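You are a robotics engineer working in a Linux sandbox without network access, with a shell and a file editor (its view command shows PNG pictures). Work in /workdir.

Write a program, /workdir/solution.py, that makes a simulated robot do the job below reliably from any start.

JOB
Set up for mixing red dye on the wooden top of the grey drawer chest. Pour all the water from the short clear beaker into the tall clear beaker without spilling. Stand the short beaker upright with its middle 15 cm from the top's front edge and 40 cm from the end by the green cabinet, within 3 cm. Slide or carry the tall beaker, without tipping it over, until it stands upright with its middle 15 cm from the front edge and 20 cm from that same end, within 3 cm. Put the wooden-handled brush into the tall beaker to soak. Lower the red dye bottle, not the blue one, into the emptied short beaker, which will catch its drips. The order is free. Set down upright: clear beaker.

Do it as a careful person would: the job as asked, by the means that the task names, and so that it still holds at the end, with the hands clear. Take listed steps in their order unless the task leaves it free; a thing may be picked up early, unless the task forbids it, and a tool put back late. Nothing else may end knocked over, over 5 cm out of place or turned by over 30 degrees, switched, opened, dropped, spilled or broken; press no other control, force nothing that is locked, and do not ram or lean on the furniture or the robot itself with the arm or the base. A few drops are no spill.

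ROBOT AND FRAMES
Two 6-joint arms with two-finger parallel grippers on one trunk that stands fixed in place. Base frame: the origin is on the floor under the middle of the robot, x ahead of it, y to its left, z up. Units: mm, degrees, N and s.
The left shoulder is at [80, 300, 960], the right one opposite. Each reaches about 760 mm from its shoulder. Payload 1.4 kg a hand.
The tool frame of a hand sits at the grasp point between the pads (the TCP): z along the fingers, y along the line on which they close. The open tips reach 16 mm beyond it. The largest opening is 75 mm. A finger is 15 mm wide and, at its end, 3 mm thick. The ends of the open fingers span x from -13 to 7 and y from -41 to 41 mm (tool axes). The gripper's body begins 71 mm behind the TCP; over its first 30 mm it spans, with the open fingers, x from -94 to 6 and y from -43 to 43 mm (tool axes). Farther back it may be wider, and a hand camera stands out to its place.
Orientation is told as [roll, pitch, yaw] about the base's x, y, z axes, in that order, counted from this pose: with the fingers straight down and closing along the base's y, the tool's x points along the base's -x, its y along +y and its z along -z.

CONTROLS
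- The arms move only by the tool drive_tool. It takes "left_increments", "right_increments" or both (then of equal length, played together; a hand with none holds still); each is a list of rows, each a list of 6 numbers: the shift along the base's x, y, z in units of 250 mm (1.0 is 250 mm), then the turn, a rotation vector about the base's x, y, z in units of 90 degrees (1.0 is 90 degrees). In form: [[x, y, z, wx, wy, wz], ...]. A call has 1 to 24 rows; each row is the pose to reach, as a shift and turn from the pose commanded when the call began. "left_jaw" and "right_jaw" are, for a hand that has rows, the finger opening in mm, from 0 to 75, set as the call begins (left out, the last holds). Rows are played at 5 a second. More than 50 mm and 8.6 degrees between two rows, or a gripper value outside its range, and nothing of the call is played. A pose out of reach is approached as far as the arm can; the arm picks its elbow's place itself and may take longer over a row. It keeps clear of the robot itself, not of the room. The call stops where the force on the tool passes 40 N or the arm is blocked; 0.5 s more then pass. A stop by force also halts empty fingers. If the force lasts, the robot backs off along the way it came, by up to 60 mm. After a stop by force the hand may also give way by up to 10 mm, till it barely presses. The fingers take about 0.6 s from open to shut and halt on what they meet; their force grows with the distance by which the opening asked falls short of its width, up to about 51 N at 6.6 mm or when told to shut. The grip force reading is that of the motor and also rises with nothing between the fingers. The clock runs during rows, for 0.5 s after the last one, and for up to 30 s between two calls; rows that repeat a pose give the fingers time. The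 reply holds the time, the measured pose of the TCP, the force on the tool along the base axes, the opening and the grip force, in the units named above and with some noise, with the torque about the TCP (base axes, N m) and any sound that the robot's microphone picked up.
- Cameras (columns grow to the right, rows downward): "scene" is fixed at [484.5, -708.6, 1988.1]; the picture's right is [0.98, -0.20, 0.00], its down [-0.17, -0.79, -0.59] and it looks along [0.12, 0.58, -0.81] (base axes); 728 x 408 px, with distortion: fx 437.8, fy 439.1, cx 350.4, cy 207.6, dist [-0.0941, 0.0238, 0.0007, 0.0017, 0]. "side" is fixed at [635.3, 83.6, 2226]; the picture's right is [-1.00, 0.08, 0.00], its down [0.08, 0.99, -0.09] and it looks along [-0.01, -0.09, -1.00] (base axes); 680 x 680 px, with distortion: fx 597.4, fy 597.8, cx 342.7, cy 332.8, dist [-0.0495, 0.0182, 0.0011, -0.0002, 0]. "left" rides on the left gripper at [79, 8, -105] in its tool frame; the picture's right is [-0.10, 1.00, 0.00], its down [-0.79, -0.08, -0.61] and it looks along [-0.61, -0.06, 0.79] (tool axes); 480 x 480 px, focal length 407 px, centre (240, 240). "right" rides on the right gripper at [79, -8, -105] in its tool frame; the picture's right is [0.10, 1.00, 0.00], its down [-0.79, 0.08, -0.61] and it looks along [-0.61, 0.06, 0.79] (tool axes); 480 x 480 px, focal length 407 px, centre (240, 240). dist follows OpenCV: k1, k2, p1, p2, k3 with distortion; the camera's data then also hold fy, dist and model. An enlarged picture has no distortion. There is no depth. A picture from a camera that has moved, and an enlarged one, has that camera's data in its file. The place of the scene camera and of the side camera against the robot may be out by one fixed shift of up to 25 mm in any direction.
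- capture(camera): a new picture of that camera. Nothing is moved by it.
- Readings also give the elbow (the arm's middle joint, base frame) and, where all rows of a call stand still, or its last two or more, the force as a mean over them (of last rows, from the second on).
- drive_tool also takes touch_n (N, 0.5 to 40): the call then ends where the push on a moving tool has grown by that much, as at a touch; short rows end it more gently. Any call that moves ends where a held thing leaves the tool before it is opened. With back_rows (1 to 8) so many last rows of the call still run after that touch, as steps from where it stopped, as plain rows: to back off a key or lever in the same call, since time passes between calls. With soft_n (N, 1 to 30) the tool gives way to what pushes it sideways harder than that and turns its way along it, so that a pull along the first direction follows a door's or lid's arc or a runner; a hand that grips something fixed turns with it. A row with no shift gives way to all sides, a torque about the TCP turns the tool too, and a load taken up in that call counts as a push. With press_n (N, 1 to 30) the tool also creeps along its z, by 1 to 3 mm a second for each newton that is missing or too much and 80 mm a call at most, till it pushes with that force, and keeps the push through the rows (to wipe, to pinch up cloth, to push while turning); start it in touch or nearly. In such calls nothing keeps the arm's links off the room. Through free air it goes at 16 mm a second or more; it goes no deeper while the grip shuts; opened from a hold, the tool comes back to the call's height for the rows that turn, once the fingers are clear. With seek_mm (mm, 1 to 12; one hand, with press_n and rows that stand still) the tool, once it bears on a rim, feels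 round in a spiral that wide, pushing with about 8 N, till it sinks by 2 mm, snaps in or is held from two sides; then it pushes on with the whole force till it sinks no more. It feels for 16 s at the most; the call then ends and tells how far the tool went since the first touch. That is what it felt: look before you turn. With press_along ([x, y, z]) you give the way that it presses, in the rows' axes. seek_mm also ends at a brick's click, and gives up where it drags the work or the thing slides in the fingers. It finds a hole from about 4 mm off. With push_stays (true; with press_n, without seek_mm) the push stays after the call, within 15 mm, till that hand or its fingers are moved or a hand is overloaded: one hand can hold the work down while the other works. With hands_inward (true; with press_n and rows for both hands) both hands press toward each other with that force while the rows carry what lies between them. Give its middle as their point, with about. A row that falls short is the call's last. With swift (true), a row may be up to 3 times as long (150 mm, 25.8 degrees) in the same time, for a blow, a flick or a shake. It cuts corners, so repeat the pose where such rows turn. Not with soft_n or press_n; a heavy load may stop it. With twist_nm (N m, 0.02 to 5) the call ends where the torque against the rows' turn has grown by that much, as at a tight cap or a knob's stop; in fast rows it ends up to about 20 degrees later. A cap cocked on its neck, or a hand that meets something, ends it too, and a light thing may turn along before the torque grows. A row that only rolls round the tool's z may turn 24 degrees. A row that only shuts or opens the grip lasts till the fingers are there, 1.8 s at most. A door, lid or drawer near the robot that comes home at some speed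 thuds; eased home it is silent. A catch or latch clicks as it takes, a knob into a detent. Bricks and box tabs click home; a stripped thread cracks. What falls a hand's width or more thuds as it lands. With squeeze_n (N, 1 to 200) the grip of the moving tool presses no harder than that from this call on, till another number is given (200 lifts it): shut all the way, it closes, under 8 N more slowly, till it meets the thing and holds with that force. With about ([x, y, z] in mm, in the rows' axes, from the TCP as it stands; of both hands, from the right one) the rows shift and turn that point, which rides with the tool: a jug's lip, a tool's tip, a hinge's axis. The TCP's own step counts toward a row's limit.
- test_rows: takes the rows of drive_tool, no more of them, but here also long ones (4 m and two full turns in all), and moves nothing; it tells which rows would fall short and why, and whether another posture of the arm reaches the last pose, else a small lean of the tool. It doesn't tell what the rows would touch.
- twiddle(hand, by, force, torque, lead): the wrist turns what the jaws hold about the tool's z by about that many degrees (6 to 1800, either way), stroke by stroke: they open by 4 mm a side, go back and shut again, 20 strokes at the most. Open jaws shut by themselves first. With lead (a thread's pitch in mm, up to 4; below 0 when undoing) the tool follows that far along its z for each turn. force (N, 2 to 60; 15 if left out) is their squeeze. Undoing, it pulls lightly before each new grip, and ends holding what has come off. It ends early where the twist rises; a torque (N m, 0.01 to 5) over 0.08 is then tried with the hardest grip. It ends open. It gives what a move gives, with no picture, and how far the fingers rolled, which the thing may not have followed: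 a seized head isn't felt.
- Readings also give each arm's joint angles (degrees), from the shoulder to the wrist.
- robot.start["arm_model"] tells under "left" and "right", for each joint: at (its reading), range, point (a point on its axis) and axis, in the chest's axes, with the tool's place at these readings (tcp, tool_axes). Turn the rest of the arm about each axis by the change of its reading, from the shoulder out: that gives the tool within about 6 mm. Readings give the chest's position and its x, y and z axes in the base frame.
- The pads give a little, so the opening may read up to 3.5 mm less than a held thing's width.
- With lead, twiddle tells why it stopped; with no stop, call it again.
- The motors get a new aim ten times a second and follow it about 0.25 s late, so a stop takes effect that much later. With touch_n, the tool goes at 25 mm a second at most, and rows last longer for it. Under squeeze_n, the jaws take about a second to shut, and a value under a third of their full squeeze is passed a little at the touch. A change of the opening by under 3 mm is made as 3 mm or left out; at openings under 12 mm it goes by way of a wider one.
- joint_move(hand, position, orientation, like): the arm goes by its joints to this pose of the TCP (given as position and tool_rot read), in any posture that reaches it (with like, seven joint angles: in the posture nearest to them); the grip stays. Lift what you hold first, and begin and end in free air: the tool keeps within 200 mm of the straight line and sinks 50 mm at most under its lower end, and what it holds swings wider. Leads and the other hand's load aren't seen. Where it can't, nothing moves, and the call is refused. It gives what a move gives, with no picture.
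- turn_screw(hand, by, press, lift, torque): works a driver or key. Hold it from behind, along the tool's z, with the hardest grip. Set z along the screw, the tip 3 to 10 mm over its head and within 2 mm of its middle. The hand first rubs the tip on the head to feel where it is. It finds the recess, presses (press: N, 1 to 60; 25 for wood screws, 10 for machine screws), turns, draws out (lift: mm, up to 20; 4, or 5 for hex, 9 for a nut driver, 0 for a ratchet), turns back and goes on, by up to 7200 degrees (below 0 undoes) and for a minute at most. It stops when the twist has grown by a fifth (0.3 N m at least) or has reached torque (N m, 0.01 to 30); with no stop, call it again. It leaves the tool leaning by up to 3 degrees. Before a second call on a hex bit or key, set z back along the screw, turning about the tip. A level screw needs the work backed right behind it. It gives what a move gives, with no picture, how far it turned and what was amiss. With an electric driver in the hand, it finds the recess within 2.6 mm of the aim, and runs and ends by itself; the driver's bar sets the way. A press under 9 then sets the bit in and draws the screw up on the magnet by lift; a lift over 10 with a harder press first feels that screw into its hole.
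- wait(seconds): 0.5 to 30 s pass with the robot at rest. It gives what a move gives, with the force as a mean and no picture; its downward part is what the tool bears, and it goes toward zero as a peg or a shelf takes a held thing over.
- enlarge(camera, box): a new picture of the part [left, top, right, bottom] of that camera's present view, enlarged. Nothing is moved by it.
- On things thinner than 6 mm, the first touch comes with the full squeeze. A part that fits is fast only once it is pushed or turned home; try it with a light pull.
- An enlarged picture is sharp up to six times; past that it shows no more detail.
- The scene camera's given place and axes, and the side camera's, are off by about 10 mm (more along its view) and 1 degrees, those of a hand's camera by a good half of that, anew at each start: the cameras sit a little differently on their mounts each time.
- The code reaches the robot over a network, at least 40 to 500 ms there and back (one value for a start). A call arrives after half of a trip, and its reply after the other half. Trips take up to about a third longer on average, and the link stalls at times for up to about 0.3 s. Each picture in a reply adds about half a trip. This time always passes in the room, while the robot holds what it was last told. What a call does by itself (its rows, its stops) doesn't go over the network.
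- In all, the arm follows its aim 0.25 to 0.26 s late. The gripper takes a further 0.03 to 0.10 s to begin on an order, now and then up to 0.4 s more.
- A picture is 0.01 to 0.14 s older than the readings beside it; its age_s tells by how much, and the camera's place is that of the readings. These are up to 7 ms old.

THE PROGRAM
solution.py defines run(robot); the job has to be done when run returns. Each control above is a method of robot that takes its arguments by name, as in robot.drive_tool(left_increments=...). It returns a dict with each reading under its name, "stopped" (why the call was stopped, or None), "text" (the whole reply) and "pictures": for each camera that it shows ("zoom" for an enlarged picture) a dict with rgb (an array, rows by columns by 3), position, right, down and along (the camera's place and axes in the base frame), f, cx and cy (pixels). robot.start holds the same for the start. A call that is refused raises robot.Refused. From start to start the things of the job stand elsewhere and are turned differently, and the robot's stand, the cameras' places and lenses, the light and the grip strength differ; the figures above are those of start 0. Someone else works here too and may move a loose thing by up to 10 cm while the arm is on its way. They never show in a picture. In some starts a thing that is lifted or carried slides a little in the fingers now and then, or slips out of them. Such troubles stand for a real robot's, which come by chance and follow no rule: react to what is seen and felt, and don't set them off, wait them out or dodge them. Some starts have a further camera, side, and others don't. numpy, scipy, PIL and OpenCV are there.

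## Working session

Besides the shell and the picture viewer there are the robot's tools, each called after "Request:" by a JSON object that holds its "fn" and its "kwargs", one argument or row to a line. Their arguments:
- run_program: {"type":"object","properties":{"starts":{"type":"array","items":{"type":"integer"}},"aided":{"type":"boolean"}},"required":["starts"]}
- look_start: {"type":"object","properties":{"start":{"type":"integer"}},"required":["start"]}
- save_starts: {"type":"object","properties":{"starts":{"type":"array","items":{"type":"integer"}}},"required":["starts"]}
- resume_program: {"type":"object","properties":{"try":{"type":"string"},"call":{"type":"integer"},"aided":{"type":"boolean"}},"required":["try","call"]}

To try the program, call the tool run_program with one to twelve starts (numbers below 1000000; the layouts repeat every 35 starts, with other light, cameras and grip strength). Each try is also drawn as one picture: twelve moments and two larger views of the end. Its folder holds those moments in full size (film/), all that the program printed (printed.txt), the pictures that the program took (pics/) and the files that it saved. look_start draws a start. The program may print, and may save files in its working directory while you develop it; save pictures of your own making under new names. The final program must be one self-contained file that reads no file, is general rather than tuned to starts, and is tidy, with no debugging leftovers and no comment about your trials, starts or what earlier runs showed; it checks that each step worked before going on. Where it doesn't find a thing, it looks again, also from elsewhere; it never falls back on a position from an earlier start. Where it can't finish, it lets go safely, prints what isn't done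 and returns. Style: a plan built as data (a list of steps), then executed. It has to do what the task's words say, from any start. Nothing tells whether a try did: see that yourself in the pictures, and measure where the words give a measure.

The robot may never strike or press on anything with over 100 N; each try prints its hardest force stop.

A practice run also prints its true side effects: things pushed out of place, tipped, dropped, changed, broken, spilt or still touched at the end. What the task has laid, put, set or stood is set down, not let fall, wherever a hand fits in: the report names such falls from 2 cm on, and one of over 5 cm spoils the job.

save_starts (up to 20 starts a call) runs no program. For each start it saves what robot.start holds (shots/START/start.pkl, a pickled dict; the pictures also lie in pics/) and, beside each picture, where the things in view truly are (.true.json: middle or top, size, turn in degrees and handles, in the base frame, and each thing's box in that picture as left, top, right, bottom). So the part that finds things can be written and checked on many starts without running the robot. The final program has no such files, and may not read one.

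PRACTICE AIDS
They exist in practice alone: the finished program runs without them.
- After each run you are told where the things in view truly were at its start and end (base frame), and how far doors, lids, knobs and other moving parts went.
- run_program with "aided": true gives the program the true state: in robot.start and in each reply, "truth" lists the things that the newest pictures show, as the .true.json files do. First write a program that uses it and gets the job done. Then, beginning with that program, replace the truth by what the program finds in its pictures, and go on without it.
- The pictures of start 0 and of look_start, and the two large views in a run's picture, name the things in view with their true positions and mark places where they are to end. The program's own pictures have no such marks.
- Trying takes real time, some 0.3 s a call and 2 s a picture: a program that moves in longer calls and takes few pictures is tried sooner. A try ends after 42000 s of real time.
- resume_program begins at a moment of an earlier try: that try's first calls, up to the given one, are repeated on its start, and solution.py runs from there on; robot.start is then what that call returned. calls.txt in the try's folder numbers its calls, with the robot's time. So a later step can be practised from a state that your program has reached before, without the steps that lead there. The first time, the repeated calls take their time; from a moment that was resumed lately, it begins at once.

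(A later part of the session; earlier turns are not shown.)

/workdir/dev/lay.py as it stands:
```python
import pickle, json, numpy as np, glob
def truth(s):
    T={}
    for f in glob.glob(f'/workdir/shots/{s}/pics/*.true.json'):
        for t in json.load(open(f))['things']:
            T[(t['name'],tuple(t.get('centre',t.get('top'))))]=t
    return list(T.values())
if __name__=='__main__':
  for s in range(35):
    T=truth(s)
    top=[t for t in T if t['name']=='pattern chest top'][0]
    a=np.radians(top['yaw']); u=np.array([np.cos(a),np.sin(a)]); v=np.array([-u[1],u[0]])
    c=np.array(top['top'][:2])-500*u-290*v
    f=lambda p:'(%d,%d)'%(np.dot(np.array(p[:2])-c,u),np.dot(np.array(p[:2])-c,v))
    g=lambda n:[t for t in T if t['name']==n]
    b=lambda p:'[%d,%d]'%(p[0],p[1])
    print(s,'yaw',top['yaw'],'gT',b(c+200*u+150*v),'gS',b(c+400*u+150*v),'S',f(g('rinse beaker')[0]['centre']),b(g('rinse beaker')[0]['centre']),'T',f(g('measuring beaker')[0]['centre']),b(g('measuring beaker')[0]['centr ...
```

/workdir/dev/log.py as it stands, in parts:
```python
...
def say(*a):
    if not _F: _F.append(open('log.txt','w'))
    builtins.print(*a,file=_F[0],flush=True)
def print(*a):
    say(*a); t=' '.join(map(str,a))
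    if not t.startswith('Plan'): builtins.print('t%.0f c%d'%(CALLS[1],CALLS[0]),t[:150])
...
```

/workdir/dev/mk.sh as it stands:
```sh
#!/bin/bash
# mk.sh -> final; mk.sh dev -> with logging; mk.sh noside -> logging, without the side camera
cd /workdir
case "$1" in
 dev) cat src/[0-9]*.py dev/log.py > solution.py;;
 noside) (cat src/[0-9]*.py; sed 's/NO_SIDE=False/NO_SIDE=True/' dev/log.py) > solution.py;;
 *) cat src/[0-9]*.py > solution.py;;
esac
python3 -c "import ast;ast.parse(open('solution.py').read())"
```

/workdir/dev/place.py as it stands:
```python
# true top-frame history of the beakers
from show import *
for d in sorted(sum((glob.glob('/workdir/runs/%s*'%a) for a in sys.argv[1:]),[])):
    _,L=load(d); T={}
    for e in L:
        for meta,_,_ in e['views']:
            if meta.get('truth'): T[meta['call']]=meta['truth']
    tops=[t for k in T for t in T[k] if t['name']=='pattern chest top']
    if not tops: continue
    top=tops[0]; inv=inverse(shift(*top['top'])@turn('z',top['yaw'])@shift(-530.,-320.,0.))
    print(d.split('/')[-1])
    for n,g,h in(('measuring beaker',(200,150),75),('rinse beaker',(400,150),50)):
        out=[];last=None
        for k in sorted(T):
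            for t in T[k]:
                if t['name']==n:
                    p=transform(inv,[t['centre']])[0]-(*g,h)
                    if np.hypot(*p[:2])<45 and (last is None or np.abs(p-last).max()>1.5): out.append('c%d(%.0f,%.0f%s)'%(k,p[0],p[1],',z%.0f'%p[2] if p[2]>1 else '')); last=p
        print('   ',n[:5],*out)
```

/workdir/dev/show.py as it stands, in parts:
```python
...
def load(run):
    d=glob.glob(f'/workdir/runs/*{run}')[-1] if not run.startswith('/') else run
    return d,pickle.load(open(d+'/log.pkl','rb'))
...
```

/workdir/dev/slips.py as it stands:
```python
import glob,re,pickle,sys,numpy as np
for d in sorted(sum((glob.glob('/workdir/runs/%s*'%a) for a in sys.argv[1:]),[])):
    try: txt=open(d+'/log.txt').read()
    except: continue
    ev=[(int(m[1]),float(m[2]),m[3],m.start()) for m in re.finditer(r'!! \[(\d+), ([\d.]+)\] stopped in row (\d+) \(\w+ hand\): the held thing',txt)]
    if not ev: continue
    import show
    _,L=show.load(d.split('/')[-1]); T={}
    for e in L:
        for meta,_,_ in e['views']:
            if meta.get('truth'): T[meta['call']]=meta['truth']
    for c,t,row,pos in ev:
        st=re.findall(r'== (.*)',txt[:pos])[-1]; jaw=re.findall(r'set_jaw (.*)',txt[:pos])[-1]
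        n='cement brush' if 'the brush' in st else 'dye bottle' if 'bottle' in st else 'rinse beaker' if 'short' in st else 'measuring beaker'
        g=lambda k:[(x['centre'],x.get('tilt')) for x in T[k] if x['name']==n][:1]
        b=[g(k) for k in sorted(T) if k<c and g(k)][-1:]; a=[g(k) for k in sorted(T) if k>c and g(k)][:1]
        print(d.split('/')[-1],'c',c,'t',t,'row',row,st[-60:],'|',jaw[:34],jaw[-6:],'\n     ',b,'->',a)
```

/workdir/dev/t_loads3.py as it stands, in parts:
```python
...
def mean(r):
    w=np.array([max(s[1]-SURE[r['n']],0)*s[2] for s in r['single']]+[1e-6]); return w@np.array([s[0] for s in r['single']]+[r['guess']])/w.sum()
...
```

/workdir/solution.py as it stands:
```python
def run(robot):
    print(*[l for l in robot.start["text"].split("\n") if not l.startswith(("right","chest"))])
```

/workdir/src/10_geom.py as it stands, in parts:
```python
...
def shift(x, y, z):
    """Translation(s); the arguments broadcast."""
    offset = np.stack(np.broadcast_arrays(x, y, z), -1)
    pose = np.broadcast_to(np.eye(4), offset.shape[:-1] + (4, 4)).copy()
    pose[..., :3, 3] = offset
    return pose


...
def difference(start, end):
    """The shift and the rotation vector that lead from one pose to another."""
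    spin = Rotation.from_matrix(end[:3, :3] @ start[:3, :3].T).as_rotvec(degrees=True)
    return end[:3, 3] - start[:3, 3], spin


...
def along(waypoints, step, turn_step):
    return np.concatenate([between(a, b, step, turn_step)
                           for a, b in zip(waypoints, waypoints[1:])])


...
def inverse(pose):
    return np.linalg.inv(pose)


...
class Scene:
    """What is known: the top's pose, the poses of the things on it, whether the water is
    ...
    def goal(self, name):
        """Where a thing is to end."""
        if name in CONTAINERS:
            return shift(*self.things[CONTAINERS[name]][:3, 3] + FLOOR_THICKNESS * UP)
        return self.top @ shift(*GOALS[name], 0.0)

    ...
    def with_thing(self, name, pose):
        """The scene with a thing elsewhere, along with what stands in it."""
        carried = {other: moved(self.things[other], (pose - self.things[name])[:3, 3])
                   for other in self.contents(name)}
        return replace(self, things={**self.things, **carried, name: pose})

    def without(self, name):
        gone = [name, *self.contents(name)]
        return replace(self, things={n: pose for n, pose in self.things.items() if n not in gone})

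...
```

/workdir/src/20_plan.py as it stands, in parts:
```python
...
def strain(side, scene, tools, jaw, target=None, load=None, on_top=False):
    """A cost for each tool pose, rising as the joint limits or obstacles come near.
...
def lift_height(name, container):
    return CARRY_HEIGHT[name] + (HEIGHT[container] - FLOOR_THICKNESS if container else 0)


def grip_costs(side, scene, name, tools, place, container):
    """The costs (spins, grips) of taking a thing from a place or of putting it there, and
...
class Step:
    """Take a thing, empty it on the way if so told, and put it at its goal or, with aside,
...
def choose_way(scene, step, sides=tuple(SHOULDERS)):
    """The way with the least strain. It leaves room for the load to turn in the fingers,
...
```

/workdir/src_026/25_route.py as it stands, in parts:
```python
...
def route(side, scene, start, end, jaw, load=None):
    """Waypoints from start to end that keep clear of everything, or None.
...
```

```bash
sed 's/\[All is done.\]/OK/' /tmp/simall.txt | cut -c1-170
```

```text
 0/0  36s t244 T~r58 (2:0/197) Tl37 (2:0/252) Sl46 (3:27/106) (3:23/98) Rl60 (5:327/418) Bl90 OK
 1/0  29s t259 T~r72 (2:0/219) [moved] Tl55 (3:0/280) Sl58 (3:23/83) (3:29/109) Rl70 (7:377/450) Bl85 OK
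 2/0  36s t253 T~r46 (2:0/241) [moved] Tl40 (2:0/219) Sl49 (3:31/172) (3:21/85) Rl55 (4:153/229) Bl90 OK
 3/0  53s t273 B~r90 Tr64 (3:0/605) Sr58 (3:34/266) (3:30/109) Rr85 (6:241/407) [moved] Br95 OK
 4/0  21s t228 Tl58 (3:0/456) Sl49 (4:29/185) (3:25/96) Rl65 (5:184/202) [moved] Bl85 OK
 5/0  46s t285 B~r120 T~r49 (3:0/217) Tl40 (2:0/175) Sl52 (3:32/112) (3:27/82) Rl75 (4:404/407) Br100 OK
 6/0  16s t229 Tl55 (10:242/628) Sl46 (3:12/36) (3:24/86) Rl65 (7:297/358) Bl95 OK
 7/0  55s t302 T~r64 (5:0/563) Tl46 (2:0/38) Sl58 (3:38/107) (4:24/84) Rl70 (4:131/188) [moved] B~r90 [the right arm finds no free way] Br110 OK
 8/0  53s t303 T~r55 (2:0/235) R~l55 (2:0/256) Tl52 (10:73/664) Sl52 (3:42/74) (3:23/96) Rl65 (5:285/440) [moved] Bl80 OK
 9/0  40s t263 B~l105 Tl61 (4:0/515) Sl40 (3:27/130) (3:19/92) [moved] Rl70 (5:106/237) Bl100 OK
10/0  72s t263 T~r46 (2:0/158) [moved] Sl49 (3:25/90) (3:17/69) Rl80 (5:137/327) Tl37 (6:244/479) Bl85 OK
11/0  52s t262 T~r40 (2:0/163) Tl49 (6:232/429) [moved] Sl52 (3:28/130) (3:18/86) Rl80 (6:219/305) Bl85 OK
12/0  40s t254 [moved] T~r58 (2:0/136) Tl49 (2:0/298) Sl58 (3:27/100) (3:21/94) Rl70 (5:382/384) Bl85 OK
13/0  46s t248 R~l55 (2:0/374) Tl58 (3:0/281) Sl52 (3:27/131) (3:18/95) Rl65 (5:170/181) Bl95 OK
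14/0  24s t263 Tl52 (7:0/484) Sl49 (3:27/151) (3:29/100) Rl65 (4:202/237) [moved] B~r120 Bl95 OK
15/0  16s t221 Tl43 (6:225/456) Sl49 (3:23/137) (3:29/119) Bl80 Rl80 (6:119/359) OK
16/0  53s t274 R~l50 (2:0/242) T~r46 (2:0/134) Tl37 (3:0/318) Sl46 (3:26/119) (3:26/97) Rl60 (5:372/473) Bl95 OK
17/0  42s t259 B~l105 Tl72 (3:0/515) Sl55 (3:32/196) (3:23/92) Rl60 (5:134/212) Bl100 OK
18/0  35s t257 T~r55 (4:265/390) [moved] Tl40 (2:0/161) Sl52 (3:26/189) (4:22/83) Rl65 (5:337/376) Br105 OK
19/0  30s t256 B~r105 Tr52 (4:0/509) Sr55 (3:28/151) (3:22/143) Rr70 (6:270/307) Br90 OK
20/0  27s t237 [no way to stand the tall beaker at its place] [moved] Tl74 (6:0/364) Sl52 (3:47/67) (4:18/104) Rl75 (4:274/277) Bl75 OK
21/0  16s t215 Tr61 (3:0/372) Sr46 (3:31/74) (3:19/93) Rr75 (6:444/447) Br90 OK
22/0  64s t255 T~r40 (4:0/320) [moved] Sr49 (3:22/123) (3:18/52) Tl40 (2:0/84) Rl75 (4:322/322) Br95 OK
23/0  47s t282 T~r43 (2:0/88) R~l50 (2:0/168) Tl55 (4:0/465) Sl49 (3:23/182) (3:20/90) Rl65 (5:362/362) Bl100 OK
24/0  39s t258 T~r46 (2:0/226) Tl40 (3:0/296) Sl49 (3:28/173) (4:25/82) Rl65 (5:176/326) [moved] Bl80 OK
25/0  33s t220 Tr55 (3:0/404) Sr61 (3:27/112) (3:25/131) Rl75 (5:378/380) Bl70 OK
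26/0  65s t298 T~r61 (2:0/169) Tl46 (6:158/508) [moved] B~l105 Sl46 (3:29/179) (3:29/101) Rl60 (5:157/218) Bl105 OK
27/0  49s t271 T~r55 (8:0/545) Sl64 (3:35/171) (2:40/54) [moved] Tl43 (2:0/84) Rl80 (5:338/362) Bl75 OK
28/0  35s t249 T~r49 (6:196/385) Tl40 (2:0/203) Sl49 (3:25/170) (3:25/88) Rl60 (4:135/227) Br110 OK
29/0  69s t307 S~r46 (2:0/138) B~r105 Tr58 (8:334/618) Sl49 (3:27/142) (3:18/101) Rl70 (4:127/165) [moved] Br100 OK
30/0  58s t262 T~r49 (2:0/143) Sl55 (3:32/60) (3:24/57) Rl65 (5:113/225) Tl46 (5:208/520) [moved] Bl110 OK
31/0  46s t223 [moved] Tl61 (3:0/269) Sl49 (3:27/171) (3:24/92) Rl60 (4:381/390) Bl95 OK
32/0  48s t288 Tl64 (4:0/398) Sl49 (3:39/99) (3:26/92) [moved] T~l40 (2:0/92) Rl60 (5:153/285) Tl43 (2:0/82) Bl100 OK
33/0  32s t256 T~r46 (2:0/145) Sl52 (3:29/96) (3:18/55) Rl65 (5:180/296) Tl49 (7:234/437) Bl85 OK
34/0  33s t248 T~r58 (2:0/154) Tl40 (4:0/317) Sl46 (4:35/89) (3:25/89) Rl60 (6:345/367) Bl95 OK
```

```bash
cd /workdir/dev && export OMP_NUM_THREADS=1 OPENBLAS_NUM_THREADS=1 && cat > t_low.py <<'E'
import base
from base import *
S=pickle.load(open('/workdir/dev/scenes.pkl','rb'))
for fc in eval(sys.argv[1]):
    base.FALL_COST[RED]=fc; out=[]
    for lay in range(35):
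        sc=Scene(S[lay][0],dict(S[lay][1]),poured=True); sc=sc.with_thing(TALL,sc.goal(TALL)).with_thing(SHORT,sc.goal(SHORT))
        w=choose_way(sc,Step(RED))
        if w.cost>40: continue
        cost,poses=grip_costs(w.side,sc,RED,w.grip[None],sc.goal(RED),SHORT)
        a=shift(0,0,18.)@w.source@w.grip; b=shift(0,0,lift_height(RED,SHORT))@poses[np.argmin(cost)]@w.grip; load=(RED,inverse(w.grip))
        r=route(w.side,sc.without(RED),a,b,25.,load)
        T=along(r,5.,5.); p=T@load[1]; h=p[:,2,3]-920; d=np.linalg.norm(np.diff(p[:,:3,3],axis=0),axis=1)
        out.append((d[h[1:]>30].sum(),d.sum(),strain(w.side,sc.without(RED),T,25.,load=load,on_top=True).max()))
    print(fc,len(out),np.mean(out,0).round(1),np.max(out,0).round(1))
E
(python3 t_low.py "[0.8,2.5]" & python3 t_low.py "[1.5]"; wait)
```

```text
1.5 34 [316.2 386.1   4.1] [582.7 588.2   6.4]
0.8 34 [330.3 380.6   4.1] [582.7 588.2   6.9]
2.5 34 [297.2 385.4   4.2] [582.7 588.2   6.7]
```

```bash
cd /workdir && cp -r src src_032 && dev/mk.sh noside
```

```text
(no output)
```

Request:
{"fn": "run_program", "kwargs": {
  "starts": [567,563,598,601,603,605,608,612,615,622,624,627],
  "aided": true
}}

```text
start 567: the program ran to its end; ended at 505 s after 280 calls; force stops 0; side effects: none; picture: runs/032_start567/film.png
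truly, at the start (base frame, mm): rinse beaker middle [649.0, 42.0, 970.0], turned -47.0 degrees; measuring beaker middle [677.0, -147.0, 995.0], turned 179.0 degrees; pattern chest top top [739.0, -86.0, 920.0], turned -84.0 degrees; cement brush middle [466.0, 10.0, 928.0], turned 96.0 degrees; dye bottle middle [693.0, 151.0, 985.0], turned -47.0 degrees; counter pattern middle [632.0, -454.0, 921.0], turned -84.0 degrees; pattern chest size thirty-five drawer middle [632.0, -98.0, 799.0], slid to 0.0 (shut 0.0, open 437.0); pattern chest size thirty-six drawer middle [632.0, -98.0, 692.0], slid to 0.0 (shut 0.0, open 437.0); quarter pattern middle [718.0, -385.0, 780.0], turned -87.0 degrees
truly, at the end (base frame, mm): rinse beaker middle [554.0, 19.0, 970.0], turned -42.0 degrees; measuring beaker middle [540.0, 213.0, 995.0], turned -134.0 degrees; pattern chest top top [739.0, -86.0, 920.0], turned -84.0 degrees; cement brush middle [525.0, 204.0, 1015.0], turned -11.0 degrees; dye bottle middle [556.0, 14.0, 989.0], turned -97.0 degrees; counter pattern middle [632.0, -454.0, 921.0], turned -84.0 degrees
truly, parts that move: pattern chest size thirty-five drawer slides from 0 (shut) to 437 (open) mm: 0 at the start, 0 to 0 on the way, 0 at the end; pattern chest size thirty-six drawer slides from 0 (shut) to 437 (open) mm: 0 at the start, 0 to 0 on the way, 0 at the end; pattern chest size thirty-seven drawer slides from 0 (shut) to 437 (open) mm: 0 at the start, 0 to 0 on the way, 0 at the end
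t306 c164 Setback: stopped in row 5 (left hand): the held thing left the tool; the commanded pose is now the measured one
t504 c280 All is done.
t504 c280 END {'tall ': [207.0, 159.0], 'short': [399.0, 150.0], 'red b': [399.0, 150.0], 'blue ': [145.0, 435.0], 'brush': [207.0, 159.0]} [280, 504.3]

start 563: the program ran to its end; ended at 453 s after 265 calls; force stops 0; side effects: none; picture: runs/032_start563/film.png
truly, at the start (base frame, mm): rinse beaker middle [625.0, -251.0, 970.0], turned 170.0 degrees; measuring beaker middle [647.0, -465.0, 995.0], turned 174.0 degrees; pattern chest top top [647.0, -222.0, 920.0], turned -85.0 degrees; cement brush middle [389.0, -278.0, 928.0], turned -119.0 degrees; dye bottle middle [660.0, 67.0, 985.0], turned 37.0 degrees; counter pattern middle [533.0, -643.0, 921.0], turned -85.0 degrees; pattern chest size thirty-five drawer middle [539.0, -231.0, 799.0], slid to 0.0 (shut 0.0, open 437.0)
truly, at the end (base frame, mm): rinse beaker middle [482.0, -89.0, 970.0], turned -160.0 degrees; measuring beaker middle [453.0, 97.0, 995.0], turned -109.0 degrees; pattern chest top top [647.0, -222.0, 920.0], turned -85.0 degrees; cement brush middle [455.0, 96.0, 1018.0], turned 51.0 degrees; dye bottle middle [483.0, -93.0, 989.0], turned 31.0 degrees; pattern chest size thirty-five drawer middle [539.0, -231.0, 799.0], slid to 0.0 (shut 0.0, open 437.0); counter pattern middle [533.0, -643.0, 921.0], turned -85.0 degrees
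truly, parts that move: pattern chest size thirty-five drawer slides from 0 (shut) to 437 (open) mm: 0 at the start, 0 to 0 on the way, 0 at the end; pattern chest size thirty-six drawer slides from 0 (shut) to 437 (open) mm: 0 at the start, 0 to 0 on the way, 0 at the end; pattern chest size thirty-seven drawer slides from 0 (shut) to 437 (open) mm: 0 at the start, 0 to 0 on the way, 0 at the end
t348 c201 Setback: the right hand does not get to its aim
t453 c265 All is done.
t453 c265 END {'tall ': [201.0, 150.0], 'short': [388.0, 166.0], 'red b': [388.0, 166.0], 'blue ': [211.0, 428.0], 'brush': [201.0, 150.0]} [265, 452.7]

start 598: the program ran to its end; ended at 602 s after 295 calls; force stops 0; side effects: none; picture: runs/032_start598/film.png
truly, at the start (base frame, mm): rinse beaker middle [625.0, -251.0, 970.0], turned 170.0 degrees; measuring beaker middle [647.0, -465.0, 995.0], turned 174.0 degrees; pattern chest top top [647.0, -222.0, 920.0], turned -85.0 degrees; cement brush middle [389.0, -278.0, 928.0], turned -119.0 degrees; dye bottle middle [660.0, 67.0, 985.0], turned 37.0 degrees; counter pattern middle [533.0, -643.0, 921.0], turned -85.0 degrees; pattern chest size thirty-five drawer middle [539.0, -231.0, 799.0], slid to 0.0 (shut 0.0, open 437.0)
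truly, at the end (base frame, mm): rinse beaker middle [462.0, -101.0, 970.0], turned 165.0 degrees; measuring beaker middle [444.0, 99.0, 995.0], turned -142.0 degrees; pattern chest top top [647.0, -222.0, 920.0], turned -85.0 degrees; cement brush middle [451.0, 99.0, 1018.0], turned -137.0 degrees; dye bottle middle [466.0, -102.0, 989.0], turned 41.0 degrees; pattern chest size thirty-five drawer middle [539.0, -231.0, 799.0], slid to 0.0 (shut 0.0, open 437.0); pattern chest size thirty-six drawer middle [539.0, -231.0, 692.0], slid to 0.0 (shut 0.0, open 437.0); counter pattern middle [533.0, -643.0, 921.0], turned -85.0 degrees
truly, parts that move: pattern chest size thirty-five drawer slides from 0 (shut) to 437 (open) mm: 0 at the start, 0 to 0 on the way, 0 at the end; pattern chest size thirty-six drawer slides from 0 (shut) to 437 (open) mm: 0 at the start, 0 to 0 on the way, 0 at the end; pattern chest size thirty-seven drawer slides from 0 (shut) to 437 (open) mm: 0 at the start, 0 to 0 on the way, 0 at the end
t404 c192 Setback: stopped in row 2 (left hand): the held thing left the tool; the commanded pose is now the measured one
t601 c295 All is done.
t601 c295 END {'short': [393.0, 148.0], 'tall ': [193.0, 143.0], 'red b': [393.0, 148.0], 'blue ': [205.0, 432.0], 'brush': [193.0, 143.0]} [295, 601.2]

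start 601: the program ran to its end; ended at 351 s after 222 calls; force stops 0; side effects: none; picture: runs/032_start601/film.png
truly, at the start (base frame, mm): rinse beaker middle [535.0, 185.0, 970.0], turned 148.0 degrees; measuring beaker middle [569.0, -43.0, 995.0], turned 12.0 degrees; pattern chest top top [706.0, -20.0, 920.0], turned -85.0 degrees; cement brush middle [415.0, 149.0, 928.0], turned 88.0 degrees; dye bottle middle [645.0, 347.0, 985.0], turned -179.0 degrees; counter pattern middle [536.0, -336.0, 921.0], turned -85.0 degrees; quarter pattern middle [678.0, -319.0, 780.0], turned -88.0 degrees; pattern chest size thirty-five drawer middle [598.0, -30.0, 799.0], slid to 0.0 (shut 0.0, open 437.0); pattern chest size thirty-six drawer middle [598.0, -30.0, 692.0], slid to 0.0 (shut 0.0, open 437.0)
truly, at the end (base frame, mm): rinse beaker middle [533.0, 91.0, 970.0], turned 126.0 degrees; measuring beaker middle [513.0, 295.0, 995.0], turned 50.0 degrees; pattern chest top top [706.0, -20.0, 920.0], turned -85.0 degrees; cement brush middle [523.0, 288.0, 1018.0], turned 173.0 degrees; dye bottle middle [538.0, 89.0, 989.0], turned -158.0 degrees; counter pattern middle [536.0, -336.0, 921.0], turned -85.0 degrees
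truly, parts that move: pattern chest size thirty-five drawer slides from 0 (shut) to 437 (open) mm: 0 at the start, 0 to 0 on the way, 0 at the end; pattern chest size thirty-six drawer slides from 0 (shut) to 437 (open) mm: 0 at the start, 0 to 0 on the way, 0 at the end; pattern chest size thirty-seven drawer slides from 0 (shut) to 437 (open) mm: 0 at the start, 0 to 0 on the way, 0 at the end
t32 c13 Setback: the hand's camera does not see the tall beaker where it stood
t350 c222 All is done.
t350 c222 END {'short': [406.0, 159.0], 'tall ': [200.0, 156.0], 'blue ': [90.0, 379.0], 'red b': [406.0, 159.0], 'brush': [200.0, 156.0]} [222, 350.5]

start 603: the program ran to its end; ended at 419 s after 256 calls; force stops 0; side effects: none; picture: runs/032_start603/film.png
truly, at the start (base frame, mm): rinse beaker middle [620.0, 115.0, 970.0], turned 172.0 degrees; measuring beaker middle [630.0, -139.0, 995.0], turned 86.0 degrees; pattern chest top top [655.0, -71.0, 920.0], turned -97.0 degrees; cement brush middle [425.0, 86.0, 928.0], turned -99.0 degrees; dye bottle middle [644.0, 210.0, 985.0], turned 47.0 degrees; counter pattern middle [479.0, -290.0, 921.0], turned -97.0 degrees
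truly, at the end (base frame, mm): rinse beaker middle [506.0, 79.0, 970.0], turned 131.0 degrees; measuring beaker middle [526.0, 275.0, 995.0], turned 165.0 degrees; pattern chest top top [655.0, -71.0, 920.0], turned -97.0 degrees; cement brush middle [533.0, 274.0, 1018.0], turned 5.0 degrees; dye bottle middle [508.0, 83.0, 989.0], turned 34.0 degrees; counter pattern middle [479.0, -290.0, 921.0], turned -97.0 degrees; pattern chest size thirty-five drawer middle [548.0, -58.0, 799.0], slid to 0.0 (shut 0.0, open 437.0)
truly, parts that move: pattern chest size thirty-five drawer slides from 0 (shut) to 437 (open) mm: 0 at the start, 0 to 0 on the way, 0 at the end; pattern chest size thirty-six drawer slides from 0 (shut) to 437 (open) mm: 0 at the start, 0 to 0 on the way, 0 at the end; pattern chest size thirty-seven drawer slides from 0 (shut) to 437 (open) mm: 0 at the start, 0 to 0 on the way, 0 at the end
t419 c256 All is done.
t419 c256 END {'tall ': [202.0, 149.0], 'red b': [404.0, 153.0], 'short': [404.0, 153.0], 'blue ': [28.0, 430.0], 'brush': [202.0, 149.0]} [256, 419.2]

start 605: the program ran to its end; ended at 455 s after 271 calls; force stops 0; side effects: none; picture: runs/032_start605/film.png
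truly, at the start (base frame, mm): rinse beaker middle [601.0, 75.0, 970.0], turned 139.0 degrees; measuring beaker middle [569.0, -115.0, 995.0], turned -178.0 degrees; pattern chest top top [651.0, -76.0, 920.0], turned -95.0 degrees; cement brush middle [382.0, 119.0, 928.0], turned 96.0 degrees; dye bottle middle [778.0, 179.0, 985.0], turned -91.0 degrees; counter pattern middle [474.0, -398.0, 921.0], turned -95.0 degrees
truly, at the end (base frame, mm): rinse beaker middle [497.0, 67.0, 970.0], turned 136.0 degrees; measuring beaker middle [503.0, 270.0, 995.0], turned -89.0 degrees; pattern chest top top [651.0, -76.0, 920.0], turned -95.0 degrees; cement brush middle [487.0, 267.0, 1014.0], turned 0.0 degrees; dye bottle middle [501.0, 64.0, 989.0], turned -136.0 degrees; counter pattern middle [474.0, -398.0, 921.0], turned -95.0 degrees; pattern chest size thirty-five drawer middle [543.0, -67.0, 799.0], slid to 0.0 (shut 0.0, open 437.0)
truly, parts that move: pattern chest size thirty-five drawer slides from 0 (shut) to 437 (open) mm: 0 at the start, 0 to 0 on the way, 0 at the end; pattern chest size thirty-six drawer slides from 0 (shut) to 437 (open) mm: 0 at the start, 0 to 0 on the way, 0 at the end; pattern chest size thirty-seven drawer slides from 0 (shut) to 437 (open) mm: 0 at the start, 0 to 0 on the way, 0 at the end
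t350 c208 Setback: the fingers missed the brush
t454 c271 All is done.
t454 c271 END {'tall ': [198.0, 145.0], 'short': [404.0, 155.0], 'red b': [404.0, 155.0], 'blue ': [126.0, 433.0], 'brush': [198.0, 145.0]} [271, 454.4]

start 608: the program ran to its end; ended at 484 s after 237 calls; force stops 0; side effects: none; picture: runs/032_start608/film.png
truly, at the start (base frame, mm): rinse beaker middle [649.0, 219.0, 970.0], turned -90.0 degrees; measuring beaker middle [622.0, 77.0, 995.0], turned 18.0 degrees; pattern chest top top [673.0, -9.0, 920.0], turned -86.0 degrees; cement brush middle [378.0, 193.0, 928.0], turned -94.0 degrees; dye bottle middle [591.0, 319.0, 985.0], turned -86.0 degrees; counter pattern middle [542.0, -251.0, 921.0], turned -86.0 degrees; pattern chest size thirty-five drawer middle [566.0, -16.0, 799.0], slid to 0.0 (shut 0.0, open 437.0); pattern chest size thirty-six drawer middle [566.0, -16.0, 692.0], slid to 0.0 (shut 0.0, open 437.0)
truly, at the end (base frame, mm): rinse beaker middle [500.0, 96.0, 970.0], turned -91.0 degrees; measuring beaker middle [481.0, 295.0, 995.0], turned 18.0 degrees; pattern chest top top [673.0, -9.0, 920.0], turned -86.0 degrees; cement brush middle [492.0, 309.0, 1018.0], turned -143.0 degrees; dye bottle middle [504.0, 99.0, 989.0], turned -126.0 degrees; counter pattern middle [542.0, -251.0, 921.0], turned -86.0 degrees
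truly, parts that move: pattern chest size thirty-five drawer slides from 0 (shut) to 437 (open) mm: 0 at the start, 0 to 0 on the way, 0 at the end; pattern chest size thirty-six drawer slides from 0 (shut) to 437 (open) mm: 0 at the start, 0 to 0 on the way, 0 at the end; pattern chest size thirty-seven drawer slides from 0 (shut) to 437 (open) mm: 0 at the start, 0 to 0 on the way, 0 at the end
t483 c237 All is done.
t483 c237 END {'tall ': [193.0, 147.0], 'short': [396.0, 152.0], 'red b': [396.0, 152.0], 'brush': [193.0, 147.0]} [237, 482.8]

start 612: the program ran to its end; ended at 664 s after 329 calls; force stops 0; side effects: none; picture: runs/032_start612/film.png
truly, at the start (base frame, mm): rinse beaker middle [640.0, 214.0, 970.0], turned -144.0 degrees; measuring beaker middle [649.0, 2.0, 995.0], turned -27.0 degrees; pattern chest top top [668.0, 168.0, 920.0], turned -83.0 degrees; cement brush middle [383.0, 194.0, 928.0], turned -103.0 degrees; dye bottle middle [649.0, 360.0, 985.0], turned -24.0 degrees; counter pattern middle [571.0, -254.0, 921.0], turned -83.0 degrees
truly, at the end (base frame, mm): rinse beaker middle [492.0, 276.0, 970.0], turned -141.0 degrees; measuring beaker middle [456.0, 476.0, 995.0], turned 12.0 degrees; pattern chest top top [668.0, 168.0, 920.0], turned -83.0 degrees; cement brush middle [468.0, 471.0, 1018.0], turned 156.0 degrees; dye bottle middle [496.0, 276.0, 989.0], turned -26.0 degrees; counter pattern middle [571.0, -254.0, 921.0], turned -83.0 degrees; pattern chest size thirty-five drawer middle [561.0, 155.0, 799.0], slid to 0.0 (shut 0.0, open 437.0)
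truly, parts that move: pattern chest size thirty-five drawer slides from 0 (shut) to 437 (open) mm: 0 at the start, 0 to 0 on the way, 0 at the end; pattern chest size thirty-six drawer slides from 0 (shut) to 437 (open) mm: 0 at the start, 0 to 0 on the way, 0 at the end; pattern chest size thirty-seven drawer slides from 0 (shut) to 437 (open) mm: 0 at the start, 0 to 0 on the way, 0 at the end
t146 c64 Setback: the left hand does not get to its aim
t545 c268 Setback: the hand's camera does not see the brush where it stood
t663 c329 All is done.
t663 c329 END {'tall ': [198.0, 147.0], 'short': [398.0, 161.0], 'blue ': [199.0, 433.0], 'red b': [398.0, 161.0], 'brush': [198.0, 147.0]} [329, 663.4]

start 615: the program ran to its end; ended at 556 s after 322 calls; force stops 0; side effects: none; picture: runs/032_start615/film.png
truly, at the start (base frame, mm): rinse beaker middle [607.0, 241.0, 970.0], turned 178.0 degrees; measuring beaker middle [706.0, 36.0, 995.0], turned 140.0 degrees; pattern chest top top [847.0, 163.0, 920.0], turned -51.0 degrees; cement brush middle [434.0, 220.0, 928.0], turned -71.0 degrees; dye bottle middle [612.0, 443.0, 985.0], turned -54.0 degrees; dye bottle middle [626.0, 549.0, 985.0], turned 129.0 degrees
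truly, at the end (base frame, mm): rinse beaker middle [630.0, 158.0, 970.0], turned 144.0 degrees; measuring beaker middle [513.0, 314.0, 995.0], turned -105.0 degrees; pattern chest top top [847.0, 163.0, 920.0], turned -51.0 degrees; cement brush middle [524.0, 306.0, 1018.0], turned 10.0 degrees; dye bottle middle [633.0, 154.0, 989.0], turned -63.0 degrees; dye bottle middle [626.0, 549.0, 985.0], turned 129.0 degrees
truly, parts that move: pattern chest size thirty-five drawer slides from 0 (shut) to 437 (open) mm: 0 at the start, 0 to 0 on the way, 0 at the end; pattern chest size thirty-six drawer slides from 0 (shut) to 437 (open) mm: 0 at the start, 0 to 0 on the way, 0 at the end
t41 c21 Setback: the left hand does not get to its aim
t61 c27 Setback: the tall beaker is no longer where it stood
t129 c68 Setback: the fingers missed the tall beaker
t556 c322 All is done.
t556 c322 END {'tall ': [203.0, 155.0], 'short': [396.0, 151.0], 'red b': [396.0, 151.0], 'blue ': [91.0, 386.0], 'brush': [203.0, 155.0]} [322, 555.9]

start 622: the program ran to its end; ended at 410 s after 250 calls; force stops 0; side effects: none; picture: runs/032_start622/film.png
truly, at the start (base frame, mm): rinse beaker middle [574.0, -128.0, 970.0], turned 13.0 degrees; measuring beaker middle [576.0, -306.0, 995.0], turned 91.0 degrees; pattern chest top top [681.0, -155.0, 920.0], turned -91.0 degrees; cement brush middle [388.0, -75.0, 928.0], turned -102.0 degrees; dye bottle middle [665.0, 121.0, 985.0], turned -112.0 degrees; pattern chest size thirty-five drawer middle [573.0, -154.0, 799.0], slid to 0.0 (shut 0.0, open 437.0); pattern chest size thirty-six drawer middle [573.0, -154.0, 692.0], slid to 0.0 (shut 0.0, open 437.0); counter pattern middle [529.0, -529.0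, 921.0], turned -91.0 degrees; pattern chest size thirty-seven drawer middle [573.0, -154.0, 585.0], slid to 0.0 (shut 0.0, open 437.0)
truly, at the end (base frame, mm): rinse beaker middle [512.0, -31.0, 970.0], turned 46.0 degrees; measuring beaker middle [519.0, 175.0, 995.0], turned 161.0 degrees; pattern chest top top [681.0, -155.0, 920.0], turned -91.0 degrees; cement brush middle [506.0, 190.0, 1016.0], turned -13.0 degrees; dye bottle middle [517.0, -33.0, 989.0], turned -132.0 degrees; counter pattern middle [529.0, -529.0, 921.0], turned -91.0 degrees; pattern chest size thirty-five drawer middle [573.0, -154.0, 799.0], slid to 0.0 (shut 0.0, open 437.0)
truly, parts that move: pattern chest size thirty-five drawer slides from 0 (shut) to 437 (open) mm: 0 at the start, 0 to 0 on the way, 0 at the end; pattern chest size thirty-six drawer slides from 0 (shut) to 437 (open) mm: 0 at the start, 0 to 0 on the way, 0 at the end; pattern chest size thirty-seven drawer slides from 0 (shut) to 437 (open) mm: 0 at the start, 0 to 0 on the way, 0 at the end
t410 c250 All is done.
t410 c250 END {'tall ': [201.0, 154.0], 'short': [411.0, 148.0], 'red b': [411.0, 148.0], 'blue ': [164.0, 430.0], 'brush': [201.0, 154.0]} [250, 410.1]

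start 624: the program ran to its end; ended at 536 s after 296 calls; force stops 0; side effects: none; picture: runs/032_start624/film.png
truly, at the start (base frame, mm): rinse beaker middle [629.0, -130.0, 970.0], turned -91.0 degrees; measuring beaker middle [676.0, -282.0, 995.0], turned 93.0 degrees; pattern chest top top [692.0, -182.0, 920.0], turned -88.0 degrees; cement brush middle [426.0, -22.0, 928.0], turned -99.0 degrees; dye bottle middle [617.0, -16.0, 985.0], turned 86.0 degrees; pattern chest size thirty-five drawer middle [584.0, -186.0, 799.0], slid to 0.0 (shut 0.0, open 437.0); pattern chest size thirty-six drawer middle [584.0, -186.0, 692.0], slid to 0.0 (shut 0.0, open 437.0); counter pattern middle [556.0, -564.0, 921.0], turned -88.0 degrees; pattern chest size thirty-seven drawer middle [584.0, -186.0, 585.0], slid to 0.0 (shut 0.0, open 437.0)
truly, at the end (base frame, mm): rinse beaker middle [522.0, -63.0, 970.0], turned -65.0 degrees; measuring beaker middle [516.0, 148.0, 995.0], turned 154.0 degrees; pattern chest top top [692.0, -182.0, 920.0], turned -88.0 degrees; cement brush middle [503.0, 142.0, 1014.0], turned 41.0 degrees; dye bottle middle [522.0, -68.0, 989.0], turned 67.0 degrees; pattern chest size thirty-five drawer middle [584.0, -186.0, 799.0], slid to 0.0 (shut 0.0, open 437.0); counter pattern middle [556.0, -564.0, 921.0], turned -88.0 degrees
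truly, parts that move: pattern chest size thirty-five drawer slides from 0 (shut) to 437 (open) mm: 0 at the start, 0 to 0 on the way, 0 at the end; pattern chest size thirty-six drawer slides from 0 (shut) to 437 (open) mm: 0 at the start, 0 to 0 on the way, 0 at the end; pattern chest size thirty-seven drawer slides from 0 (shut) to 437 (open) mm: 0 at the start, 0 to 0 on the way, 0 at the end
t536 c296 All is done.
t536 c296 END {'tall ': [190.0, 156.0], 'short': [401.0, 154.0], 'red b': [401.0, 154.0], 'blue ': [164.0, 431.0], 'brush': [190.0, 156.0]} [296, 535.5]

start 627: the program ran to its end; ended at 469 s after 269 calls; force stops 0; side effects: none; picture: runs/032_start627/film.png
truly, at the start (base frame, mm): rinse beaker middle [637.0, 229.0, 970.0], turned 165.0 degrees; measuring beaker middle [624.0, 23.0, 995.0], turned -58.0 degrees; pattern chest top top [716.0, 69.0, 920.0], turned -89.0 degrees; cement brush middle [457.0, 88.0, 928.0], turned 87.0 degrees; dye bottle middle [728.0, 418.0, 985.0], turned -28.0 degrees; counter pattern middle [576.0, -274.0, 921.0], turned -89.0 degrees; vamp pattern middle [651.0, 255.0, 780.0], turned -96.0 degrees; pattern chest size thirty-five drawer middle [608.0, 67.0, 799.0], slid to 0.0 (shut 0.0, open 437.0); pattern chest size thirty-six drawer middle [608.0, 67.0, 692.0], slid to 0.0 (shut 0.0, open 437.0)
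truly, at the end (base frame, mm): rinse beaker middle [556.0, 193.0, 970.0], turned 167.0 degrees; measuring beaker middle [545.0, 396.0, 995.0], turned -10.0 degrees; pattern chest top top [716.0, 69.0, 920.0], turned -89.0 degrees; cement brush middle [555.0, 382.0, 1018.0], turned 35.0 degrees; dye bottle middle [559.0, 191.0, 989.0], turned -90.0 degrees; counter pattern middle [576.0, -274.0, 921.0], turned -89.0 degrees
truly, parts that move: pattern chest size thirty-five drawer slides from 0 (shut) to 437 (open) mm: 0 at the start, 0 to 0 on the way, 0 at the end; pattern chest size thirty-six drawer slides from 0 (shut) to 437 (open) mm: 0 at the start, 0 to 0 on the way, 0 at the end; pattern chest size thirty-seven drawer slides from 0 (shut) to 437 (open) mm: 0 at the start, 0 to 0 on the way, 0 at the end
t230 c132 Setback: stopped in row 5 (left hand): the held thing left the tool; the commanded pose is now the measured one
t355 c204 Setback: the left hand does not get to its aim
t468 c269 All is done.
t468 c269 END {'short': [406.0, 164.0], 'tall ': [203.0, 157.0], 'red b': [406.0, 164.0], 'blue ': [133.0, 429.0], 'brush': [203.0, 157.0]} [269, 468.3]
```

```bash
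cd /workdir/dev && export OMP_NUM_THREADS=1 OPENBLAS_NUM_THREADS=1 && python3 place.py 032 | cut -c1-150 | tail -14; python3 slips.py 032 | cut -c1-170; for s in 563 612 615 627; do echo "--- $s"; grep -v "^      " ../runs/032_start$s/log.txt | grep -B4 -A1 "does not get to its aim" | cut -c1-130; done; for s in 605 615; do echo "--- $s"; grep -v "^      " ../runs/032_start$s/log.txt | grep -B6 "fingers missed" | cut -c1-130; done
```

```text
    measu c138(-14,3,z15) c152(-1,-2)
    rinse c199(-2,-12,z11) c211(-1,3) c260(1,8)
032_start615
    measu c135(-7,-5,z18) c148(2,5)
    rinse c196(-8,-1,z14) c209(-5,-1) c263(-3,-2)
032_start622
    measu c183(9,-8,z17) c196(3,2)
    rinse c90(6,-1,z16) c103(7,-4) c156(9,-1)
032_start624
    measu c105(11,7,z7) c118(-8,8) c296(-6,6)
    rinse c168(-2,-3,z13) c180(2,5) c237(5,4)
032_start627
    measu c35(-4,2,z16) c47(0,5)
    rinse c99(-3,0,z16) c113(1,7) c191(3,12)
032_start567 c 164 t 306.4 row 5  the red bottle into the short beaker: left pitch 75 cost 22 | left t295 c156 [690, 150, 1041] er w 25.0 
      [[([695.0, 149.0, 998.0], 2)]] -> [[([704.0, 138.0, 985.0], 0)]]
032_start598 c 192 t 403.7 row 2  the red bottle into the short beaker: left pitch 70 cost 14 | left t397 c187 [664, 66, 1038] err w 25.0 
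      [[([660.0, 67.0, 985.0], 0)]] -> [[([659.0, 68.0, 985.0], 0)]]
032_start627 c 132 t 230.3 row 5  the red bottle into the short beaker: left pitch 85 cost 19 | left t216 c123 [734, 418, 1029] er w 24.9 
      [[([732.0, 419.0, 1001.0], 0)]] -> [[([695.0, 369.0, 985.0], 0)]]
--- 563
  realign [ -3.7  -5.3 -12.6]
== put the brush into the tall beaker: right pitch 105 cost 19
  settle right t337 c192 [416, -210, 962] err [0, 0, 0, 0, 0, 0] lead [4, 3, -8, -1, 1, 0] w 43.7
    192 sight brush m 0.84/0.10 [8.0, 5.6, -0.1, 0.1, 0.7, -3.4]
Setback: the right hand does not get to its aim
  set_jaw right t349 c202 [442, -196, 936] err [10, 5, 16, 1, -3, 0] lead [-2, -1, -18, -2, 3, 0] w 43.7
--- 612
  set_jaw left t134 c55 [663, 43, 1059] err [-1, 0, -2, 0, 0, 0] lead [0, 0, 0, 0, 0, 0] w 6.2
    49 check_hold tall beaker m 0.73/0.29 [-1.8, -0.6, 1.4, -0.6, -0.6, -0.4]
  hold: lean 3.0 w 6.2 tcp in thing [ -3.2  47.1 144.9] err [-1, 0, -2, 0, 0, 0]
  realign [0. 0. 0.]
Setback: the left hand does not get to its aim
  settle left t152 c67 [611, 46, 1076] err [0, 1, 1, 0, 0, 0] lead [1, 2, 20, -2, -2, 0] w 6.2
--- 615
== stand the tall beaker at its place: left pitch 72 cost 105
    20 sight tall beaker m 0.72/0.49 [3.8, -14.6, -26.6, -1.5, 5.7, 0.0]
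  realign [ 13.9 -11.9  -7.7]
== stand the tall beaker at its place: left pitch 76 cost 152
Setback: the left hand does not get to its aim
  settle left t43 c22 [660, 37, 1120] err [2, 2, 4, 0, 0, 0] lead [-1, 1, 12, 0, -1, 0] w 40.0
--- 627
  realign [-13.   -3.3  -9.2]
== put the brush into the tall beaker: left pitch 95 cost 17
  settle left t343 c195 [438, 19, 968] err [0, 1, 1, 0, 0, -1] lead [0, 0, 0, 0, 0, 0] w 44.4
    186 sight brush m 0.93/0.10 [10.9, -4.1, -4.9, 1.7, -0.5, 1.5]
Setback: the left hand does not get to its aim
  set_jaw left t357 c205 [452, 13, 939] err [-3, 3, 20, 0, 0, 0] lead [2, -2, -12, -1, 2, 1] w 44.4
--- 605
== put the brush into the tall beaker: left pitch 95 cost 14
  settle left t340 c202 [382, 52, 980] err [0, 0, 1, 0, 0, 0] lead [3, 0, -6, 1, 0, 0] w 44.2
    175 sight brush m 0.45/0.10 [5.8, 0.9, 4.3, -1.5, -0.2, 5.1]
    176 sight brush m 0.71/0.14 [16.1, -18.0, 15.4, -1.1, 1.3, -2.7]
  settle left t348 c207 [398, 32, 954] err [0, 0, 0, 0, 0, 0] lead [2, -1, 3, 0, -1, 0] w 44.2
  set_jaw left t350 c208 [398, 32, 954] err [-1, 0, 0, 0, 0, 0] lead [0, 0, 0, 0, 0, 0] w 0.0
Setback: the fingers missed the brush
--- 615
  set_jaw right t106 c49 [655, 5, 1108] err [0, -1, 5, 0, 0, 0] lead [0, 0, 0, 0, 0, 0] w 23.8
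  settle right t115 c57 [656, 6, 1105] err [0, 0, 6, 0, -1, 0] lead [-1, 0, -8, -1, 1, 0] w 23.8
  set_jaw right t117 c58 [656, 6, 1106] err [0, 0, 8, 0, 0, 0] lead [-1, 0, -8, -1, 1, 0] w 3.1
  set_jaw right t118 c59 [655, 6, 1106] err [-1, 0, 7, 0, 0, 0] lead [-1, 0, -8, -1, 1, 0] w 24.1
  settle right t128 c67 [656, 7, 1104] err [0, 1, 10, 0, 0, 0] lead [0, 0, -16, -2, 3, 0] w 24.1
  set_jaw right t129 c68 [656, 8, 1106] err [1, 1, 12, 0, -1, 0] lead [0, 0, -16, -2, 3, 0] w 2.0
Setback: the fingers missed the tall beaker
```

```bash
cd /workdir && cat >> dev/log.py <<'E'
_settle,_play=Arm.settle,Arm.play; _TR=[]
def _err(s): return '%s>%s q%s'%(np.concatenate([s.lead[:3],s.lead[3:]]).round().astype(int).tolist(),np.concatenate(difference(s.aim,s.pose)).round().astype(int).tolist(),np.array(s.reading[s.side+'_joint angles'])[[1,3,4]].tolist())
def _play2(s,p): _play(s,p); _TR.append(_err(s))
def _settle2(s,*a,**k):
    _TR[:]=[_err(s)]
    try: _settle(s,*a,**k)
    finally: say('       rounds',' | '.join(_TR))
Arm.settle,Arm.play=_settle2,_play2
E
dev/mk.sh noside && cat >> solution.py <<'E'
ATTEMPTS=1
E
```

```text
(no output)
```

Request:
{"fn": "run_program", "kwargs": {
  "starts": [612,615],
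  "aided": true
}}

```text
start 612: the program ran to its end; ended at 191 s after 98 calls; force stops 0; side effects: none; picture: runs/033_start612/film.png
truly, at the start (base frame, mm): rinse beaker middle [640.0, 214.0, 970.0], turned -144.0 degrees; measuring beaker middle [649.0, 2.0, 995.0], turned -27.0 degrees; pattern chest top top [668.0, 168.0, 920.0], turned -83.0 degrees; cement brush middle [383.0, 194.0, 928.0], turned -103.0 degrees; dye bottle middle [649.0, 360.0, 985.0], turned -24.0 degrees; counter pattern middle [571.0, -254.0, 921.0], turned -83.0 degrees
truly, at the end (base frame, mm): rinse beaker middle [640.0, 214.0, 970.0], turned -144.0 degrees; measuring beaker middle [600.0, -68.0, 996.0], turned -20.0 degrees; pattern chest top top [668.0, 168.0, 920.0], turned -83.0 degrees; cement brush middle [432.0, 193.0, 928.0], turned 121.0 degrees; dye bottle middle [649.0, 360.0, 985.0], turned -24.0 degrees; counter pattern middle [571.0, -253.0, 920.0], turned -83.0 degrees; pattern chest size thirty-five drawer middle [561.0, 155.0, 799.0], slid to 0.0 (shut 0.0, open 437.0)
truly, parts that move: pattern chest size thirty-five drawer slides from 0 (shut) to 437 (open) mm: 0 at the start, 0 to 0 on the way, 0 at the end; pattern chest size thirty-six drawer slides from 0 (shut) to 437 (open) mm: 0 at the start, 0 to 0 on the way, 0 at the end; pattern chest size thirty-seven drawer slides from 0 (shut) to 437 (open) mm: 0 at the start, 0 to 0 on the way, 0 at the end
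t150 c76 Setback: the tall beaker hangs by the fingertips alone
t190 c98 Not done: stand the tall beaker at its place; pour the water and stand the short beaker at its place; put the red bottle into the short beaker; put th
t190 c98 END {'tall ': [758.0, 227.0], 'short': [481.0, 301.0], 'red b': [339.0, 326.0], 'blue ': [198.0, 432.0], 'brush': [390.0, 52.0]} [98, 190.0]

start 615: the program ran to its end; ended at 364 s after 221 calls; force stops 0; side effects: none; picture: runs/033_start615/film.png
truly, at the start (base frame, mm): rinse beaker middle [607.0, 241.0, 970.0], turned 178.0 degrees; measuring beaker middle [706.0, 36.0, 995.0], turned 140.0 degrees; pattern chest top top [847.0, 163.0, 920.0], turned -51.0 degrees; cement brush middle [434.0, 220.0, 928.0], turned -71.0 degrees; dye bottle middle [612.0, 443.0, 985.0], turned -54.0 degrees; dye bottle middle [626.0, 549.0, 985.0], turned 129.0 degrees
truly, at the end (base frame, mm): rinse beaker middle [635.0, 154.0, 970.0], turned 160.0 degrees; measuring beaker middle [513.0, 313.0, 995.0], turned -171.0 degrees; pattern chest top top [847.0, 163.0, 920.0], turned -51.0 degrees; cement brush middle [523.0, 299.0, 1018.0], turned 88.0 degrees; dye bottle middle [636.0, 150.0, 989.0], turned -65.0 degrees; dye bottle middle [626.0, 549.0, 985.0], turned 129.0 degrees
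truly, parts that move: pattern chest size thirty-five drawer slides from 0 (shut) to 437 (open) mm: 0 at the start, 0 to 0 on the way, 0 at the end; pattern chest size thirty-six drawer slides from 0 (shut) to 437 (open) mm: 0 at the start, 0 to 0 on the way, 0 at the end; pattern chest size thirty-seven drawer slides from 0 (shut) to 437 (open) mm: 0 at the start, 0 to 0 on the way, 0 at the end
t364 c221 All is done.
t364 c221 END {'tall ': [205.0, 153.0], 'short': [404.0, 151.0], 'red b': [404.0, 151.0], 'blue ': [91.0, 385.0], 'brush': [205.0, 153.0]} [221, 363.7]
```

```bash
cd /workdir && for s in 612 615; do grep -B1 "does not get to its aim" runs/033_start$s/log.txt | tr '|' '\n'; done
```

```text
(no output)
```

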